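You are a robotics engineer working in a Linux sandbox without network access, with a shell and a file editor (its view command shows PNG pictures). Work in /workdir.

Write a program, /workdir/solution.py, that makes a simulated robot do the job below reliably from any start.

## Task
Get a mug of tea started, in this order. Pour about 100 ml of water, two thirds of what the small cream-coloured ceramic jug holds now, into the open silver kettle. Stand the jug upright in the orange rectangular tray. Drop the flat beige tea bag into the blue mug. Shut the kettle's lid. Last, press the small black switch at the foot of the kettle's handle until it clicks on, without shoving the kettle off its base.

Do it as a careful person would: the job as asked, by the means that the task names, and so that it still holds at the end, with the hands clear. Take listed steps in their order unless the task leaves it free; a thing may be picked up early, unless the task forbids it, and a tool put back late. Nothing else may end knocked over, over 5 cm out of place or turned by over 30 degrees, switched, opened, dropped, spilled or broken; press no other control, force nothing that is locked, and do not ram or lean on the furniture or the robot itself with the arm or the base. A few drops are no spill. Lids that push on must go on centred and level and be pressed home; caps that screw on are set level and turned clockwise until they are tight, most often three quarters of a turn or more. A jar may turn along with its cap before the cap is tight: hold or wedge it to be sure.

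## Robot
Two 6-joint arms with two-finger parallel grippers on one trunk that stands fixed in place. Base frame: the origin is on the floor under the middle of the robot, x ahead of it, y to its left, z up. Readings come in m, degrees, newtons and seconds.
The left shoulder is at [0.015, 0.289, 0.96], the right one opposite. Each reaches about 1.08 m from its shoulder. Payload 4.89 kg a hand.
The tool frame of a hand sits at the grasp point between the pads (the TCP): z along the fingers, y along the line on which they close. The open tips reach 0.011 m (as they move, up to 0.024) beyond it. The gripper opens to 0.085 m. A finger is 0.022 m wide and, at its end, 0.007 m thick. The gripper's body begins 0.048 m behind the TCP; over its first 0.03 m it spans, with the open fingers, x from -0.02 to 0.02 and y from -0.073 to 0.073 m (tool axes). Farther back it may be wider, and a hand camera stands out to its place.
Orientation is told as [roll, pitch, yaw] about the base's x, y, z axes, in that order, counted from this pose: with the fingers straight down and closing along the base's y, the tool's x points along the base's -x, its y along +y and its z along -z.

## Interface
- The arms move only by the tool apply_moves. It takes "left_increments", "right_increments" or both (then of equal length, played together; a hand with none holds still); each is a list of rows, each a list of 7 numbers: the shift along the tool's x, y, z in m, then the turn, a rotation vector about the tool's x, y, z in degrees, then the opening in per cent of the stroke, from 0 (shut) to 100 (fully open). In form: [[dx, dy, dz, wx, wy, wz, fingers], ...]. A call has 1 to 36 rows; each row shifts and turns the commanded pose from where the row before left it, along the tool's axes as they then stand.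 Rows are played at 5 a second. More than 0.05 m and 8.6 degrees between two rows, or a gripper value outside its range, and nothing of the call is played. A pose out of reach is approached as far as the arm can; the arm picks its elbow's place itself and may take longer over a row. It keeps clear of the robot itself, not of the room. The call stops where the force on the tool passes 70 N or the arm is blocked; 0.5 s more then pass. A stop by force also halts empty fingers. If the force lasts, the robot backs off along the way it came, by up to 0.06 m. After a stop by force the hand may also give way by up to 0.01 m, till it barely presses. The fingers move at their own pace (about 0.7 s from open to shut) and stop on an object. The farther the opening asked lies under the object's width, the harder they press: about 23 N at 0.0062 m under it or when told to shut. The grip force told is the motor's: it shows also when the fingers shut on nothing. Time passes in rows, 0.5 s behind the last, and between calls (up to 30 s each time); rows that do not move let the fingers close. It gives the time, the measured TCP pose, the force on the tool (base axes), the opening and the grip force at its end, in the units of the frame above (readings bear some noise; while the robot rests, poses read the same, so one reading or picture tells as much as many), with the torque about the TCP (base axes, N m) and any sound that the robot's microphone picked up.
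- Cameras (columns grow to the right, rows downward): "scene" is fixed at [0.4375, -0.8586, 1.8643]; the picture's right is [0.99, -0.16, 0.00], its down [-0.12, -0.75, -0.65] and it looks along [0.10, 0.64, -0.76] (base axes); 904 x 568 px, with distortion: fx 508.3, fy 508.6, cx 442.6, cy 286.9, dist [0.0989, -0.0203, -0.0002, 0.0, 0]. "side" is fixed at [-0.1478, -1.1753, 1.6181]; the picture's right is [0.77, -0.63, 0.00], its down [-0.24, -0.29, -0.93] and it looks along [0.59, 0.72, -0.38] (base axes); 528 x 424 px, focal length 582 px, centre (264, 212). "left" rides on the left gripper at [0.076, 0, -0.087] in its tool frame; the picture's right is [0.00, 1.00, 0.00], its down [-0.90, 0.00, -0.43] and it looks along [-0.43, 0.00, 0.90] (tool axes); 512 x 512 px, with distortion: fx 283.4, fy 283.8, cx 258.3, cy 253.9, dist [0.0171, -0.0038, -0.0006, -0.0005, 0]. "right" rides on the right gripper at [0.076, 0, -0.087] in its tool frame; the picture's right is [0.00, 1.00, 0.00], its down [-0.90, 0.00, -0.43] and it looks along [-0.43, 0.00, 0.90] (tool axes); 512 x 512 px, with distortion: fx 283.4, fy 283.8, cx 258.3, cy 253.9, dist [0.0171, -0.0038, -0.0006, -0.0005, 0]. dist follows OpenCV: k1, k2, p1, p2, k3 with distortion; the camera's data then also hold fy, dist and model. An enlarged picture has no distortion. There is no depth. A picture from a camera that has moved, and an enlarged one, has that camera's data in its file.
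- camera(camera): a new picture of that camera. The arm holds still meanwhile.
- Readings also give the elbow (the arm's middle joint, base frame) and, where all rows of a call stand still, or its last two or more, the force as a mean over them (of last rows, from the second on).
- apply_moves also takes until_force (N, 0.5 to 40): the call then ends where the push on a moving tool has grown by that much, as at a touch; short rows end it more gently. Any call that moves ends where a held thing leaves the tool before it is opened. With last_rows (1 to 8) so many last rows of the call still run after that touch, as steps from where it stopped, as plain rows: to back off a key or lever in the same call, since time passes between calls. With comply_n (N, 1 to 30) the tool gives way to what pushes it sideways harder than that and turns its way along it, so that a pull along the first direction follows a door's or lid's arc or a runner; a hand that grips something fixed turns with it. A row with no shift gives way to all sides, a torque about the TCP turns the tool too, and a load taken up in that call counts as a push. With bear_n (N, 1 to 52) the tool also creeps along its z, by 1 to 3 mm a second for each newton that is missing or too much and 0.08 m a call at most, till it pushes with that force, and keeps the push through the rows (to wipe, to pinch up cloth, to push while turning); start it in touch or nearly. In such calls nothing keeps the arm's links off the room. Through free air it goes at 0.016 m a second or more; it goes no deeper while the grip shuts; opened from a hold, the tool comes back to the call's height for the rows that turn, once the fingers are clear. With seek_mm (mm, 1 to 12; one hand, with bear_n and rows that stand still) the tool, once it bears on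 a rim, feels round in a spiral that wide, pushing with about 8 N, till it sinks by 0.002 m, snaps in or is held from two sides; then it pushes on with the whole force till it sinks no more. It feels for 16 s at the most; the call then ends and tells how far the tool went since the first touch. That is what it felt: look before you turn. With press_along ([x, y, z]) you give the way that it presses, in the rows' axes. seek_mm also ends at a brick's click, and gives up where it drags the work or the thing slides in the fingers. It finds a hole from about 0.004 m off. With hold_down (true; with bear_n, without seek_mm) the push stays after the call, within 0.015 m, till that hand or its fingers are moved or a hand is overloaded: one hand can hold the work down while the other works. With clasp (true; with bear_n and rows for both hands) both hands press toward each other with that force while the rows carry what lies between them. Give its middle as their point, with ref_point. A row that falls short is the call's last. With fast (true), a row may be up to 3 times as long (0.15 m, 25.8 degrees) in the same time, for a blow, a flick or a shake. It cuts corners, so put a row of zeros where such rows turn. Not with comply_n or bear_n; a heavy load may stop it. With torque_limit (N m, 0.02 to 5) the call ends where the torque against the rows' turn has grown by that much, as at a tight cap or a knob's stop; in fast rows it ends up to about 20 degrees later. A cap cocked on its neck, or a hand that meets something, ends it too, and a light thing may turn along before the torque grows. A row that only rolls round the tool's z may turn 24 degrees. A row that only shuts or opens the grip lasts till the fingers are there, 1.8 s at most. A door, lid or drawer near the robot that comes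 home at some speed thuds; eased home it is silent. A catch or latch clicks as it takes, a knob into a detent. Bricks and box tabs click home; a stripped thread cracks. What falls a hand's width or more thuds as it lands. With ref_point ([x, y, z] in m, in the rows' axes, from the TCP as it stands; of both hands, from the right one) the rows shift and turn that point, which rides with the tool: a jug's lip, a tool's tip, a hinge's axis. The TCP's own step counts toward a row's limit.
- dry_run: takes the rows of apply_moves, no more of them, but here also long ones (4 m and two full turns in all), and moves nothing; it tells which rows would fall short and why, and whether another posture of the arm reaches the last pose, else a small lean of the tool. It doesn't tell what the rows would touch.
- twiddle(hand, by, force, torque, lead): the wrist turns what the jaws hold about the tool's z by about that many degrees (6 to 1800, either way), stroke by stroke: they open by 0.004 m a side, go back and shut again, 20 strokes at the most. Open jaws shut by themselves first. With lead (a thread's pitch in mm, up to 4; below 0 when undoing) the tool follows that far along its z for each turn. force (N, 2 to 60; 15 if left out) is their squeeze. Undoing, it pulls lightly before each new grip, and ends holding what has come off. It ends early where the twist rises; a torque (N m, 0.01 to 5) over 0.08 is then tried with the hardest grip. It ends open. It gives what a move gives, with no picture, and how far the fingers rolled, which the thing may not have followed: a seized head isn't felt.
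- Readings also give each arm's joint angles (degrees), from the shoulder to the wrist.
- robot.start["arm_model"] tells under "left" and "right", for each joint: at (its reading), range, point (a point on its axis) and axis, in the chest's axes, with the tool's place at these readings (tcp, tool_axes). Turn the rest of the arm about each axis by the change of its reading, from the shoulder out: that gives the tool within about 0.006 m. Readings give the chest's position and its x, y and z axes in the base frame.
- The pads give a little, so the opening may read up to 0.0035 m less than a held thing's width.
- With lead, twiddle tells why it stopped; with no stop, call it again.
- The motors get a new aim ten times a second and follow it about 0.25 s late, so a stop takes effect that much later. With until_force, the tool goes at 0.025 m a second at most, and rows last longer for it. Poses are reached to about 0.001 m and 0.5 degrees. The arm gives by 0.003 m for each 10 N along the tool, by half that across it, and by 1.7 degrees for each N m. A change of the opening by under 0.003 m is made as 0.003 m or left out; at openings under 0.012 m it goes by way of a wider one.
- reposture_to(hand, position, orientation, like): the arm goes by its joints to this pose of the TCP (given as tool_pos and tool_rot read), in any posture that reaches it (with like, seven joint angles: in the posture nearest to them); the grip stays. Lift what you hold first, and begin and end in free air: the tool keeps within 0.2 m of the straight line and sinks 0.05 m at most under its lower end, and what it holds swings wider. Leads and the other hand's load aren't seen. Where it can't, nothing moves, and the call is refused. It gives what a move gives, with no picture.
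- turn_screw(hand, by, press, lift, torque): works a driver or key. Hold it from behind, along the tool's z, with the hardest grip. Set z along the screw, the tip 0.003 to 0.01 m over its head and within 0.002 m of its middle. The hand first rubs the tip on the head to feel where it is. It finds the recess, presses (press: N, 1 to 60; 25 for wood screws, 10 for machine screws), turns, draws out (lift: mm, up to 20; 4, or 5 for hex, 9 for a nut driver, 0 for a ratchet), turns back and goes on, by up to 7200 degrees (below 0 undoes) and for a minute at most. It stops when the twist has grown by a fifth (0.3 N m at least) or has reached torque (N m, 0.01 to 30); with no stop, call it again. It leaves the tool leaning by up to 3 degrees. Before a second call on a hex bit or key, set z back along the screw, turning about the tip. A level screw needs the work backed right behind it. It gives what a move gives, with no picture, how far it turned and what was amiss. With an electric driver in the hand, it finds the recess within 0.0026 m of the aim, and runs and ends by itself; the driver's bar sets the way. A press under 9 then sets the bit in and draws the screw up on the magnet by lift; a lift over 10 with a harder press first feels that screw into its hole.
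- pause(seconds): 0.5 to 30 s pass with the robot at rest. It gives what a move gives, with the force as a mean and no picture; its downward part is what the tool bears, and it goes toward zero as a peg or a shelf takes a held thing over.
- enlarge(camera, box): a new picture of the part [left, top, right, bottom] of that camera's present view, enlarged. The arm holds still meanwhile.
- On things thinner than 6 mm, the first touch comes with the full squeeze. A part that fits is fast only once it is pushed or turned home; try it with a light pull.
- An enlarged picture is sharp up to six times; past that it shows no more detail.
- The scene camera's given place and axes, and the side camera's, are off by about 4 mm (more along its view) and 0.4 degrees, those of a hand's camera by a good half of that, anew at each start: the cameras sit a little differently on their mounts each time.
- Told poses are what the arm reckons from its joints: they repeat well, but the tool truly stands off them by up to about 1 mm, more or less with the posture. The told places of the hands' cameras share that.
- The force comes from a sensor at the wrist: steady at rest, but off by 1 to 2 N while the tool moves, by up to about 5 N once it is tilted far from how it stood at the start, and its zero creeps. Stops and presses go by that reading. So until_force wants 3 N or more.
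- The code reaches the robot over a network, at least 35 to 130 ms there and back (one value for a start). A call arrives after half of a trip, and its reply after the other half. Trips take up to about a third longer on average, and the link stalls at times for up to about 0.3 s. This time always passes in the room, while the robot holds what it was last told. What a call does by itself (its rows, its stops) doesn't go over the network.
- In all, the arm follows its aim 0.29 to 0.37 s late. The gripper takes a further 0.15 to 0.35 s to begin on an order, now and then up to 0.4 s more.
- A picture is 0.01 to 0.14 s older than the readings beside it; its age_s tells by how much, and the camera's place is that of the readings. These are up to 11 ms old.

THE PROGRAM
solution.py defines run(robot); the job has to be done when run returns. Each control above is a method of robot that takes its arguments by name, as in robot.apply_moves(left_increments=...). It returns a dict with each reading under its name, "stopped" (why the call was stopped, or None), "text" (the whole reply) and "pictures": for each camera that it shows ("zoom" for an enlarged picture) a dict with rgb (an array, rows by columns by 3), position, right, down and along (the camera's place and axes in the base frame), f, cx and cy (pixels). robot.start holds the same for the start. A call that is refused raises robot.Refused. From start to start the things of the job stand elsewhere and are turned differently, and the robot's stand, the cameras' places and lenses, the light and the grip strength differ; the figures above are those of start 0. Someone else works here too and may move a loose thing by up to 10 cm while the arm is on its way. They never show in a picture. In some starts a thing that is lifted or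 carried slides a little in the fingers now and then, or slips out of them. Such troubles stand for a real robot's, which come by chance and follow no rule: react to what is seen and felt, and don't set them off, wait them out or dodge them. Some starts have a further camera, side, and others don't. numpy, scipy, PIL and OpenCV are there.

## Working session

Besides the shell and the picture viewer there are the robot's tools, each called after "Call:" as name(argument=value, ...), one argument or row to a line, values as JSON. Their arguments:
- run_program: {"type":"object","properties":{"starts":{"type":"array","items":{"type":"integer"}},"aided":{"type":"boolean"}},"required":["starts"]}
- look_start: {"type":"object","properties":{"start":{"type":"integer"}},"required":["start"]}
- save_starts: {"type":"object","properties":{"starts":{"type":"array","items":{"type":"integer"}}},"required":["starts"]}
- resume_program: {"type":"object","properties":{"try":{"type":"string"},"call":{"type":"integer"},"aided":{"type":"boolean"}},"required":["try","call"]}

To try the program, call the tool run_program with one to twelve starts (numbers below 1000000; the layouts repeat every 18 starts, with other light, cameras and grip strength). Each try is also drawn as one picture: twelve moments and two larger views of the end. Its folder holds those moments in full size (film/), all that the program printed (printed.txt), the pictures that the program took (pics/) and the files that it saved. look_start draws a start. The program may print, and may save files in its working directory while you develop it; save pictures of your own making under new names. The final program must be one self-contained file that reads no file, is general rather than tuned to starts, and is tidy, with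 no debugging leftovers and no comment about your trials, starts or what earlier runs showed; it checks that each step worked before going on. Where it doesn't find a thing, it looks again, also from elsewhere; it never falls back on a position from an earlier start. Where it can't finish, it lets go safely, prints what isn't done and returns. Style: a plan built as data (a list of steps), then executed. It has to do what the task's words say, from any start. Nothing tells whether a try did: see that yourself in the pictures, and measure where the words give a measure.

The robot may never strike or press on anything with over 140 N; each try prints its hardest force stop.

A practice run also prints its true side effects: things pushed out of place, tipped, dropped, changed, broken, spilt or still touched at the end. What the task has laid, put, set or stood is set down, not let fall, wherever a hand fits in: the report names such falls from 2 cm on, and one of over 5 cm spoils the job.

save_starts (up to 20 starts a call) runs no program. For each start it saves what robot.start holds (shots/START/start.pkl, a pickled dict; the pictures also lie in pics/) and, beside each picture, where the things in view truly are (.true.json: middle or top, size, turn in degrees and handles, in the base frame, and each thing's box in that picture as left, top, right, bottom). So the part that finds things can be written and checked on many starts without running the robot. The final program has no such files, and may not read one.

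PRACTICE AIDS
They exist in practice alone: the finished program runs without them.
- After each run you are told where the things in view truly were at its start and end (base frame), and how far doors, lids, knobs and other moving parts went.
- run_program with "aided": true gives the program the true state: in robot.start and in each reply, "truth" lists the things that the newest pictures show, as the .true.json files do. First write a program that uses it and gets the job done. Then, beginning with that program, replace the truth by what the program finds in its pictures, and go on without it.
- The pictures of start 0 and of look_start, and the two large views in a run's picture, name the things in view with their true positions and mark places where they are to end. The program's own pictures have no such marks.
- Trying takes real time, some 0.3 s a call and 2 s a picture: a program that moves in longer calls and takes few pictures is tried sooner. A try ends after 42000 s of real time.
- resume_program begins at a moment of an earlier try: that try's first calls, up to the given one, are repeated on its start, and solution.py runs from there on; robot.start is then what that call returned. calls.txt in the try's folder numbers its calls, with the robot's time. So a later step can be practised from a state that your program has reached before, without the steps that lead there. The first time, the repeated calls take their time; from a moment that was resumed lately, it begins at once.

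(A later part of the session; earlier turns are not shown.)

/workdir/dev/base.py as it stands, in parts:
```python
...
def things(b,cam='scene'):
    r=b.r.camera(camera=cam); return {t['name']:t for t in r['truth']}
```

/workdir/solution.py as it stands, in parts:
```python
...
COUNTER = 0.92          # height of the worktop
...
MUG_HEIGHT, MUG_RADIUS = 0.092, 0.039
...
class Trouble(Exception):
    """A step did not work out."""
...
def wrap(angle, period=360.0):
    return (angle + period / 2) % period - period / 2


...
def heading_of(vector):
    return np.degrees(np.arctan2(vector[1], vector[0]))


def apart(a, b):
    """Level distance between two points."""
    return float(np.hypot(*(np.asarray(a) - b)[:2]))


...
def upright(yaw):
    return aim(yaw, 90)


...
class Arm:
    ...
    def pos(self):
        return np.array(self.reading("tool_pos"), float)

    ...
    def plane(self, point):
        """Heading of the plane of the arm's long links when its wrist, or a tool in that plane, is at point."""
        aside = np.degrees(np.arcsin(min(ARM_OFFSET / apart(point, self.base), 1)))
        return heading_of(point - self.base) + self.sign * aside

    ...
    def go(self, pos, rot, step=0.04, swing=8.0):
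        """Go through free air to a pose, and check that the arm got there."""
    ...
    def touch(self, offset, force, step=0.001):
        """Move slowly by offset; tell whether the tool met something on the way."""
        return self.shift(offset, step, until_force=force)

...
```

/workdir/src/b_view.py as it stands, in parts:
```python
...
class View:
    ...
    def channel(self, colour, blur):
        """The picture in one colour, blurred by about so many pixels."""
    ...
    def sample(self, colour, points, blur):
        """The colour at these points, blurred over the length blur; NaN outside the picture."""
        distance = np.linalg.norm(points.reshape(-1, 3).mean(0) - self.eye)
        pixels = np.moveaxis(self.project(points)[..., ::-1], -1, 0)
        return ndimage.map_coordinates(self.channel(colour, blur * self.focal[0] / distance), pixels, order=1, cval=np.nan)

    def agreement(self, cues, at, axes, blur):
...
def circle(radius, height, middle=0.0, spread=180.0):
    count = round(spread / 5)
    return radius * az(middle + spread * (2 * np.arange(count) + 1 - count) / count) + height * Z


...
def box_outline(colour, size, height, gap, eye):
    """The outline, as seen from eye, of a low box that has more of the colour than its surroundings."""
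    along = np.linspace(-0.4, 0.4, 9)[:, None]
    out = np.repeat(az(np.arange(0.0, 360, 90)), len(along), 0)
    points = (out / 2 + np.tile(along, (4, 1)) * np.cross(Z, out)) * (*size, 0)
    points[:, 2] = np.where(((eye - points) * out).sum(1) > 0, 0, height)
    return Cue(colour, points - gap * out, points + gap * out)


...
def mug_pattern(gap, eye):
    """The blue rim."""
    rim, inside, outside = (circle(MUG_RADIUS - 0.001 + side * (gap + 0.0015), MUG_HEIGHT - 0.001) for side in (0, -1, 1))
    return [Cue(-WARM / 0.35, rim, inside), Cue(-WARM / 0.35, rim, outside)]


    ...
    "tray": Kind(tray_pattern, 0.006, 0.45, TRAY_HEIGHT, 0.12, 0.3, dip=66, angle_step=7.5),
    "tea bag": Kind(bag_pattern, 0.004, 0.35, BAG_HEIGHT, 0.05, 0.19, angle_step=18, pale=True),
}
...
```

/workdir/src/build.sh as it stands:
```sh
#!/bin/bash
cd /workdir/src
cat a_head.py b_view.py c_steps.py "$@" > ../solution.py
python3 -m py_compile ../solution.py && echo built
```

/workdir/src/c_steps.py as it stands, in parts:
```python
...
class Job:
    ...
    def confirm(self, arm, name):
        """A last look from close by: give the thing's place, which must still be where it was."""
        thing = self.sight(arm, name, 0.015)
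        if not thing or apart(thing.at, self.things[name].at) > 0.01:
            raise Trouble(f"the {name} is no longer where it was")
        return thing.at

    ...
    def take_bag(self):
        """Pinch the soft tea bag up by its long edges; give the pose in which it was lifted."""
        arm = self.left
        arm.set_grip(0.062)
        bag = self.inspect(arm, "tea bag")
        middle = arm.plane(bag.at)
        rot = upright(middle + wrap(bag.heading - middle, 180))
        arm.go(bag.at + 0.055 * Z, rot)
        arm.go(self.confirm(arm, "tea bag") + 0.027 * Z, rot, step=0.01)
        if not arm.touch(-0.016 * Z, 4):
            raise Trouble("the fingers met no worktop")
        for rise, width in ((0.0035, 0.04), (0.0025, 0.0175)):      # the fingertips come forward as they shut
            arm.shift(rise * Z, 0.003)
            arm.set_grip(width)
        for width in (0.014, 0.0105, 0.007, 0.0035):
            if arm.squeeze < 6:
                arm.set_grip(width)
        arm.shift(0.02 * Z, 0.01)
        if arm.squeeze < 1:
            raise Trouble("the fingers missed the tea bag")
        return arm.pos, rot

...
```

```bash
cd /workdir/src; python3 - <<'E'
s=open('c_steps.py').read()
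s=s.replace('''        """Pinch the soft tea bag up by its long edges; give the pose in which it was lifted."""
''','''        """Pinch the soft tea bag up by its long edges; give the pose in which it was lifted.

        Close to the mug, the hand turns its flat side to that instead.
        """
''')
s=s.replace('''        middle = arm.plane(bag.at)
        rot = upright(middle + wrap(bag.heading - middle, 180))
        arm.go(bag.at + 0.055 * Z, rot)
        arm.go(self.confirm(arm, "tea bag") + 0.027 * Z, rot, step=0.01)
        if not arm.touch(-0.016 * Z, 4):
            raise Trouble("the fingers met no worktop")
''','''        middle, mug = arm.plane(bag.at), self.things["mug"]
        cramped = apart(bag.at, mug.at) < 0.12
        rot = upright(heading_of(mug.at - bag.at) if cramped else middle + wrap(bag.heading - middle, 180))
        arm.go(bag.at + 0.13 * Z, rot)
        arm.go(bag.at + 0.06 * Z, rot, step=0.02)
        arm.go(self.confirm(arm, "tea bag") + 0.055 * Z, rot, step=0.01)
        if not arm.touch(-0.044 * Z, 4) or arm.pos[2] > COUNTER + 0.032:
            raise Trouble("the fingers did not get down to the worktop")
''')
open('c_steps.py','w').write(s)
s=open('b_view.py').read()
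s=s.replace('BAG_HEIGHT, 0.05, 0.19,','BAG_HEIGHT, 0.05, 0.215,')
s=s.replace('''    along = np.linspace(-0.4''','''    along = np.linspace(-0.4''')
s=s.replace('''        return ndimage.map_coordinates(self.channel(colour, blur * self.focal[0] / distance), pixels, order=1, cval=np.nan)
''','''        plane = self.channel(colour, blur * self.focal[0] / distance)
        return ndimage.map_coordinates(plane, pixels, order=1, cval=np.nan)
''')
s=s.replace('''    rim, inside, outside = (circle(MUG_RADIUS - 0.001 + side * (gap + 0.0015), MUG_HEIGHT - 0.001) for side in (0, -1, 1))
''','''    rim, inside, outside = (circle(MUG_RADIUS - 0.001 + side * (gap + 0.0015), MUG_HEIGHT - 0.001)
                            for side in (0, -1, 1))
''')
open('b_view.py','w').write(s)
E
./build.sh; awk 'length>120{print FILENAME": "FNR": "length}' ../solution.py; grep -n "TRUTH\|pickle\|truth" ../solution.py; cp ../solution.py ../dev/v1.py
```

```text
built
```

Call:
run_program(
  starts=[1008,1009,1010,1011,1012,1013,1014,1015,1016],
)

```text
start 1008: the program ran to its end; ended at 348 s after 193 calls; force stops 0; side effects: none; picture: runs/021_start1008/film.png
truly, at the start (base frame, m): milk jug middle [0.526, -0.176, 0.971], turned -4.0 degrees; kettle middle [0.831, 0.099, 1.031], turned -78.0 degrees; parts tray middle [0.614, -0.518, 0.94], turned 68.0 degrees; tea bag middle [0.55, -0.02, 0.924]; mug middle [0.583, 0.374, 0.966], turned -72.0 degrees; kettle lid middle [0.836, 0.08, 1.177], turned to 82.0 degrees (shut 0.0, open 82.0); kettle switch middle [0.89, 0.038, 0.958], turned to -0.0 degrees (shut 0.0, open 14.0)
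truly, at the end (base frame, m): milk jug middle [0.619, -0.522, 0.974], turned -141.0 degrees; kettle middle [0.831, 0.099, 1.031], turned -78.0 degrees; parts tray middle [0.614, -0.518, 0.94], turned 68.0 degrees; tea bag middle [0.578, 0.388, 0.935]; mug middle [0.583, 0.375, 0.966], turned -72.0 degrees; kettle lid middle [0.826, 0.125, 1.125], turned to -0.0 degrees (shut 0.0, open 82.0); kettle switch middle [0.89, 0.039, 0.949], turned to 14.0 degrees (shut 0.0, open 14.0)
truly, parts that move: kettle lid turns from 0 (shut) to 82 (open) degrees: 82 at the start, -0 to 82 on the way, -0 at the end; kettle switch turns from 0 (shut) to 14 (open) degrees: -0 at the start, -0 to 14 on the way, 14 at the end; glass cupboard door turns from 0 (shut) to 100 (open) degrees: 0 at the start, 0 to 0 on the way, 0 at the end; mug cupboard door turns from 0 (shut) to 100 (open) degrees: 0 at the start, 0 to 0 on the way, 0 at the end; cutlery drawer slides from 0 (shut) to 420 (open) mm: 0 at the start, 0 to 0 on the way, 0 at the end; utensil drawer slides from 0 (shut) to 420 (open) mm: 0 at the start, 0 to 0 on the way, 0 at the end
Done: find the things
Done: pour the water into the kettle
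Done: put the jug down for the other hand
Done: stand the jug in the tray
Done: drop the tea bag into the mug
Done: shut the kettle's lid
Done: press the kettle's switch
Done: take the hands away

start 1009: the program ran to its end; ended at 362 s after 189 calls; force stops 0; side effects: none; picture: runs/021_start1009/film.png
truly, at the start (base frame, m): milk jug middle [0.653, -0.06, 0.971], turned -90.0 degrees; kettle middle [0.881, 0.199, 1.031], turned -78.0 degrees; parts tray middle [0.64, -0.28, 0.94], turned 0.0 degrees; tea bag middle [0.6, 0.08, 0.924]; mug middle [0.63, 0.401, 0.966], turned -90.0 degrees; kettle lid middle [0.886, 0.18, 1.177], turned to 82.0 degrees (shut 0.0, open 82.0); kettle switch middle [0.94, 0.138, 0.958], turned to -0.0 degrees (shut 0.0, open 14.0)
truly, at the end (base frame, m): milk jug middle [0.653, -0.335, 0.975], turned -114.0 degrees; kettle middle [0.881, 0.199, 1.031], turned -78.0 degrees; parts tray middle [0.64, -0.28, 0.94], turned 0.0 degrees; tea bag middle [0.632, 0.428, 0.933]; mug middle [0.63, 0.401, 0.966], turned -90.0 degrees; kettle lid middle [0.876, 0.225, 1.125], turned to -0.0 degrees (shut 0.0, open 82.0); kettle switch middle [0.94, 0.139, 0.949], turned to 14.0 degrees (shut 0.0, open 14.0)
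truly, parts that move: kettle lid turns from 0 (shut) to 82 (open) degrees: 82 at the start, -0 to 82 on the way, -0 at the end; kettle switch turns from 0 (shut) to 14 (open) degrees: -0 at the start, -0 to 14 on the way, 14 at the end; cutlery drawer slides from 0 (shut) to 420 (open) mm: 0 at the start, 0 to 0 on the way, 0 at the end; utensil drawer slides from 0 (shut) to 420 (open) mm: 0 at the start, 0 to 0 on the way, 0 at the end
Done: find the things
Done: pour the water into the kettle
Done: put the jug down for the other hand
Done: stand the jug in the tray
Done: drop the tea bag into the mug
Done: shut the kettle's lid
Done: press the kettle's switch
Done: take the hands away

start 1010: the program ran to its end; ended at 458 s after 250 calls; force stops 0; side effects: none; picture: runs/021_start1010/film.png
truly, at the start (base frame, m): milk jug middle [0.517, -0.106, 0.971], turned 125.0 degrees; kettle middle [0.831, 0.149, 1.031], turned -78.0 degrees; parts tray middle [0.551, -0.43, 0.94], turned -5.0 degrees; tea bag middle [0.55, 0.03, 0.924]; mug middle [0.5, 0.508, 0.966], turned -7.0 degrees; kettle lid middle [0.836, 0.13, 1.177], turned to 82.0 degrees (shut 0.0, open 82.0); kettle switch middle [0.89, 0.088, 0.958], turned to -0.0 degrees (shut 0.0, open 14.0)
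truly, at the end (base frame, m): milk jug middle [0.561, -0.44, 0.975], turned -135.0 degrees; kettle middle [0.831, 0.149, 1.031], turned -78.0 degrees; parts tray middle [0.551, -0.43, 0.94], turned -5.0 degrees; tea bag middle [0.487, 0.517, 0.937]; mug middle [0.5, 0.508, 0.966], turned -6.0 degrees; kettle lid middle [0.826, 0.175, 1.125], turned to -0.0 degrees (shut 0.0, open 82.0); kettle switch middle [0.89, 0.089, 0.949], turned to 14.0 degrees (shut 0.0, open 14.0)
truly, parts that move: kettle lid turns from 0 (shut) to 82 (open) degrees: 82 at the start, -0 to 82 on the way, -0 at the end; kettle switch turns from 0 (shut) to 14 (open) degrees: -0 at the start, -0 to 14 on the way, 14 at the end; glass cupboard door turns from 0 (shut) to 100 (open) degrees: 0 at the start, 0 to 0 on the way, 0 at the end; cutlery drawer slides from 0 (shut) to 420 (open) mm: 0 at the start, 0 to 0 on the way, 0 at the end; utensil drawer slides from 0 (shut) to 420 (open) mm: 0 at the start, 0 to 0 on the way, 0 at the end
Done: find the things
Done: pour the water into the kettle
Done: put the jug down for the other hand
Done: stand the jug in the tray
Trouble: the fingers missed the tea bag
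Trouble: cannot get a good look at the tea bag
Done: drop the tea bag into the mug
Done: shut the kettle's lid
Done: press the kettle's switch
Done: take the hands away

start 1011: the program ran to its end; ended at 466 s after 237 calls; force stops 0; side effects: none; picture: runs/021_start1011/film.png
truly, at the start (base frame, m): milk jug middle [0.491, -0.245, 0.971], turned -6.0 degrees; kettle middle [0.831, 0.149, 1.031], turned -78.0 degrees; parts tray middle [0.667, -0.512, 0.94], turned -110.0 degrees; tea bag middle [0.55, 0.03, 0.924]; mug middle [0.567, 0.426, 0.966], turned -125.0 degrees; kettle lid middle [0.836, 0.13, 1.177], turned to 82.0 degrees (shut 0.0, open 82.0); kettle switch middle [0.89, 0.088, 0.958], turned to -0.0 degrees (shut 0.0, open 14.0)
truly, at the end (base frame, m): milk jug middle [0.678, -0.522, 0.975], turned -138.0 degrees; kettle middle [0.831, 0.149, 1.031], turned -78.0 degrees; parts tray middle [0.667, -0.512, 0.94], turned -110.0 degrees; tea bag middle [0.571, 0.44, 0.94]; mug middle [0.567, 0.426, 0.966], turned -124.0 degrees; kettle lid middle [0.826, 0.175, 1.125], turned to -0.0 degrees (shut 0.0, open 82.0); kettle switch middle [0.89, 0.089, 0.949], turned to 14.0 degrees (shut 0.0, open 14.0)
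truly, parts that move: kettle lid turns from 0 (shut) to 82 (open) degrees: 82 at the start, -0 to 82 on the way, -0 at the end; kettle switch turns from 0 (shut) to 14 (open) degrees: -0 at the start, -0 to 14 on the way, 14 at the end; glass cupboard door turns from 0 (shut) to 100 (open) degrees: 0 at the start, 0 to 0 on the way, 0 at the end; cutlery drawer slides from 0 (shut) to 420 (open) mm: 0 at the start, 0 to 0 on the way, 0 at the end; utensil drawer slides from 0 (shut) to 420 (open) mm: 0 at the start, 0 to 0 on the way, 0 at the end
Done: find the things
Done: pour the water into the kettle
Done: put the jug down for the other hand
Done: stand the jug in the tray
Trouble: the left arm was stopped: stopped in row 8 (left hand): the held thing left the tool; the commanded pose is now the measured one
Done: drop the tea bag into the mug
Done: shut the kettle's lid
Done: press the kettle's switch
Done: take the hands away

start 1012: the program ran to its end; ended at 350 s after 191 calls; force stops 0; side effects: none; picture: runs/021_start1012/film.png
truly, at the start (base frame, m): milk jug middle [0.633, -0.287, 0.971], turned -107.0 degrees; kettle middle [0.931, 0.049, 1.031], turned -78.0 degrees; parts tray middle [0.679, -0.467, 0.94], turned 6.0 degrees; tea bag middle [0.65, -0.07, 0.924]; mug middle [0.618, 0.397, 0.966], turned 9.0 degrees; kettle lid middle [0.936, 0.03, 1.177], turned to 82.0 degrees (shut 0.0, open 82.0); kettle switch middle [0.99, -0.012, 0.958], turned to -0.0 degrees (shut 0.0, open 14.0)
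truly, at the end (base frame, m): milk jug middle [0.689, -0.475, 0.975], turned -131.0 degrees; kettle middle [0.931, 0.049, 1.031], turned -78.0 degrees; parts tray middle [0.679, -0.467, 0.94], turned 6.0 degrees; tea bag middle [0.59, 0.396, 0.937]; mug middle [0.618, 0.397, 0.966], turned 9.0 degrees; kettle lid middle [0.926, 0.075, 1.125], turned to -0.0 degrees (shut 0.0, open 82.0); kettle switch middle [0.99, -0.011, 0.949], turned to 14.0 degrees (shut 0.0, open 14.0)
truly, parts that move: kettle lid turns from 0 (shut) to 82 (open) degrees: 82 at the start, -0 to 82 on the way, -0 at the end; kettle switch turns from 0 (shut) to 14 (open) degrees: -0 at the start, -0 to 14 on the way, 14 at the end; cutlery drawer slides from 0 (shut) to 420 (open) mm: 0 at the start, 0 to 0 on the way, 0 at the end; utensil drawer slides from 0 (shut) to 420 (open) mm: 0 at the start, 0 to 0 on the way, 0 at the end
Done: find the things
Done: pour the water into the kettle
Done: put the jug down for the other hand
Done: stand the jug in the tray
Done: drop the tea bag into the mug
Done: shut the kettle's lid
Done: press the kettle's switch
Done: take the hands away

start 1013: the program ran to its end; ended at 359 s after 187 calls; force stops 0; side effects: none; picture: runs/021_start1013/film.png
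truly, at the start (base frame, m): milk jug middle [0.559, -0.185, 0.971], turned 139.0 degrees; kettle middle [0.831, 0.149, 1.031], turned -78.0 degrees; parts tray middle [0.606, -0.452, 0.94], turned -166.0 degrees; tea bag middle [0.55, 0.03, 0.924]; mug middle [0.551, 0.351, 0.966], turned -47.0 degrees; kettle lid middle [0.836, 0.13, 1.177], turned to 82.0 degrees (shut 0.0, open 82.0); kettle switch middle [0.89, 0.088, 0.958], turned to -0.0 degrees (shut 0.0, open 14.0)
truly, at the end (base frame, m): milk jug middle [0.616, -0.462, 0.975], turned -133.0 degrees; kettle middle [0.831, 0.149, 1.031], turned -78.0 degrees; parts tray middle [0.606, -0.452, 0.94], turned -166.0 degrees; tea bag middle [0.537, 0.361, 0.934]; mug middle [0.551, 0.351, 0.966], turned -47.0 degrees; kettle lid middle [0.826, 0.175, 1.125], turned to -0.0 degrees (shut 0.0, open 82.0); kettle switch middle [0.89, 0.089, 0.949], turned to 14.0 degrees (shut 0.0, open 14.0)
truly, parts that move: kettle lid turns from 0 (shut) to 82 (open) degrees: 82 at the start, -0 to 82 on the way, -0 at the end; kettle switch turns from 0 (shut) to 14 (open) degrees: -0 at the start, -0 to 14 on the way, 14 at the end; glass cupboard door turns from 0 (shut) to 100 (open) degrees: 0 at the start, 0 to 0 on the way, 0 at the end; cutlery drawer slides from 0 (shut) to 420 (open) mm: 0 at the start, 0 to 0 on the way, 0 at the end; utensil drawer slides from 0 (shut) to 420 (open) mm: 0 at the start, 0 to 0 on the way, 0 at the end; hob power key slides from 0 (shut) to 2 (open) mm: -0 at the start, -0 to -0 on the way, -0 at the end
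Done: find the things
Done: pour the water into the kettle
Done: put the jug down for the other hand
Done: stand the jug in the tray
Done: drop the tea bag into the mug
Done: shut the kettle's lid
Done: press the kettle's switch
Done: take the hands away

start 1014: the program ran to its end; ended at 370 s after 191 calls; force stops 0; side effects: none; picture: runs/021_start1014/film.png
truly, at the start (base frame, m): milk jug middle [0.52, 0.045, 0.971], turned 13.0 degrees; kettle middle [0.831, 0.249, 1.031], turned -78.0 degrees; parts tray middle [0.682, -0.438, 0.94], turned -81.0 degrees; tea bag middle [0.55, 0.13, 0.924]; mug middle [0.523, 0.264, 0.966], turned 133.0 degrees; kettle lid middle [0.836, 0.231, 1.177], turned to 82.0 degrees (shut 0.0, open 82.0); kettle switch middle [0.89, 0.188, 0.958], turned to -0.0 degrees (shut 0.0, open 14.0)
truly, at the end (base frame, m): milk jug middle [0.689, -0.44, 0.975], turned -132.0 degrees; kettle middle [0.831, 0.249, 1.031], turned -78.0 degrees; parts tray middle [0.682, -0.438, 0.94], turned -81.0 degrees; tea bag middle [0.535, 0.247, 0.936]; mug middle [0.523, 0.264, 0.966], turned 133.0 degrees; kettle lid middle [0.826, 0.275, 1.125], turned to -0.0 degrees (shut 0.0, open 82.0); kettle switch middle [0.89, 0.189, 0.949], turned to 14.0 degrees (shut 0.0, open 14.0)
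truly, parts that move: kettle lid turns from 0 (shut) to 82 (open) degrees: 82 at the start, -0 to 82 on the way, -0 at the end; kettle switch turns from 0 (shut) to 14 (open) degrees: -0 at the start, -0 to 14 on the way, 14 at the end; glass cupboard door turns from 0 (shut) to 100 (open) degrees: 0 at the start, 0 to 0 on the way, 0 at the end; hob power key slides from 0 (shut) to 2 (open) mm: -0 at the start, -0 to -0 on the way, -0 at the end; mug cupboard door turns from 0 (shut) to 100 (open) degrees: 0 at the start, 0 to 0 on the way, 0 at the end; cutlery drawer slides from 0 (shut) to 420 (open) mm: 0 at the start, 0 to 0 on the way, 0 at the end; utensil drawer slides from 0 (shut) to 420 (open) mm: 0 at the start, 0 to 0 on the way, 0 at the end; hob minus key slides from 0 (shut) to 2 (open) mm: -0 at the start, -0 to -0 on the way, -0 at the end
Done: find the things
Done: pour the water into the kettle
Done: put the jug down for the other hand
Done: stand the jug in the tray
Done: drop the tea bag into the mug
Done: shut the kettle's lid
Done: press the kettle's switch
Done: take the hands away

start 1015: the program ran to its end; ended at 332 s after 166 calls; force stops 0; side effects: none; picture: runs/021_start1015/film.png
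truly, at the start (base frame, m): milk jug middle [0.577, -0.073, 0.971], turned -125.0 degrees; kettle middle [0.881, 0.149, 1.031], turned -78.0 degrees; parts tray middle [0.613, -0.34, 0.94], turned 149.0 degrees; tea bag middle [0.6, 0.03, 0.924]; mug middle [0.624, 0.436, 0.966], turned -144.0 degrees; kettle lid middle [0.886, 0.13, 1.177], turned to 82.0 degrees (shut 0.0, open 82.0); kettle switch middle [0.94, 0.088, 0.958], turned to -0.0 degrees (shut 0.0, open 14.0)
truly, at the end (base frame, m): milk jug middle [0.602, -0.353, 0.975], turned -121.0 degrees; kettle middle [0.881, 0.149, 1.031], turned -78.0 degrees; parts tray middle [0.613, -0.34, 0.94], turned 149.0 degrees; tea bag middle [0.638, 0.45, 0.938]; mug middle [0.624, 0.436, 0.966], turned -144.0 degrees; kettle lid middle [0.876, 0.175, 1.125], turned to -0.0 degrees (shut 0.0, open 82.0); kettle switch middle [0.94, 0.089, 0.949], turned to 14.0 degrees (shut 0.0, open 14.0)
truly, parts that move: kettle lid turns from 0 (shut) to 82 (open) degrees: 82 at the start, -0 to 82 on the way, -0 at the end; kettle switch turns from 0 (shut) to 14 (open) degrees: -0 at the start, -0 to 14 on the way, 14 at the end; cutlery drawer slides from 0 (shut) to 420 (open) mm: 0 at the start, 0 to 0 on the way, 0 at the end; utensil drawer slides from 0 (shut) to 420 (open) mm: 0 at the start, 0 to 0 on the way, 0 at the end
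Done: find the things
Done: pour the water into the kettle
Done: put the jug down for the other hand
Done: stand the jug in the tray
Done: drop the tea bag into the mug
Done: shut the kettle's lid
Done: press the kettle's switch
Done: take the hands away

start 1016: the program ran to its end; ended at 388 s after 214 calls; force stops 0; side effects: none; picture: runs/021_start1016/film.png
truly, at the start (base frame, m): milk jug middle [0.629, -0.083, 0.971], turned 29.0 degrees; kettle middle [0.881, 0.199, 1.031], turned -78.0 degrees; parts tray middle [0.627, -0.477, 0.94], turned 45.0 degrees; tea bag middle [0.6, 0.08, 0.924]; mug middle [0.552, 0.238, 0.966], turned 40.0 degrees; kettle lid middle [0.886, 0.18, 1.177], turned to 82.0 degrees (shut 0.0, open 82.0); kettle switch middle [0.94, 0.138, 0.958], turned to -0.0 degrees (shut 0.0, open 14.0)
truly, at the end (base frame, m): milk jug middle [0.638, -0.486, 0.975], turned -135.0 degrees; kettle middle [0.881, 0.199, 1.031], turned -78.0 degrees; parts tray middle [0.627, -0.477, 0.94], turned 45.0 degrees; tea bag middle [0.545, 0.228, 0.94]; mug middle [0.552, 0.238, 0.966], turned 40.0 degrees; kettle lid middle [0.876, 0.225, 1.125], turned to -0.0 degrees (shut 0.0, open 82.0); kettle switch middle [0.94, 0.139, 0.949], turned to 14.0 degrees (shut 0.0, open 14.0)
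truly, parts that move: kettle lid turns from 0 (shut) to 82 (open) degrees: 82 at the start, -0 to 82 on the way, -0 at the end; kettle switch turns from 0 (shut) to 14 (open) degrees: -0 at the start, -0 to 14 on the way, 14 at the end; cutlery drawer slides from 0 (shut) to 420 (open) mm: 0 at the start, 0 to 0 on the way, 0 at the end; utensil drawer slides from 0 (shut) to 420 (open) mm: 0 at the start, 0 to 0 on the way, 0 at the end
Done: find the things
Done: pour the water into the kettle
Done: put the jug down for the other hand
Done: stand the jug in the tray
Done: drop the tea bag into the mug
Done: shut the kettle's lid
Done: press the kettle's switch
Done: take the hands away
```

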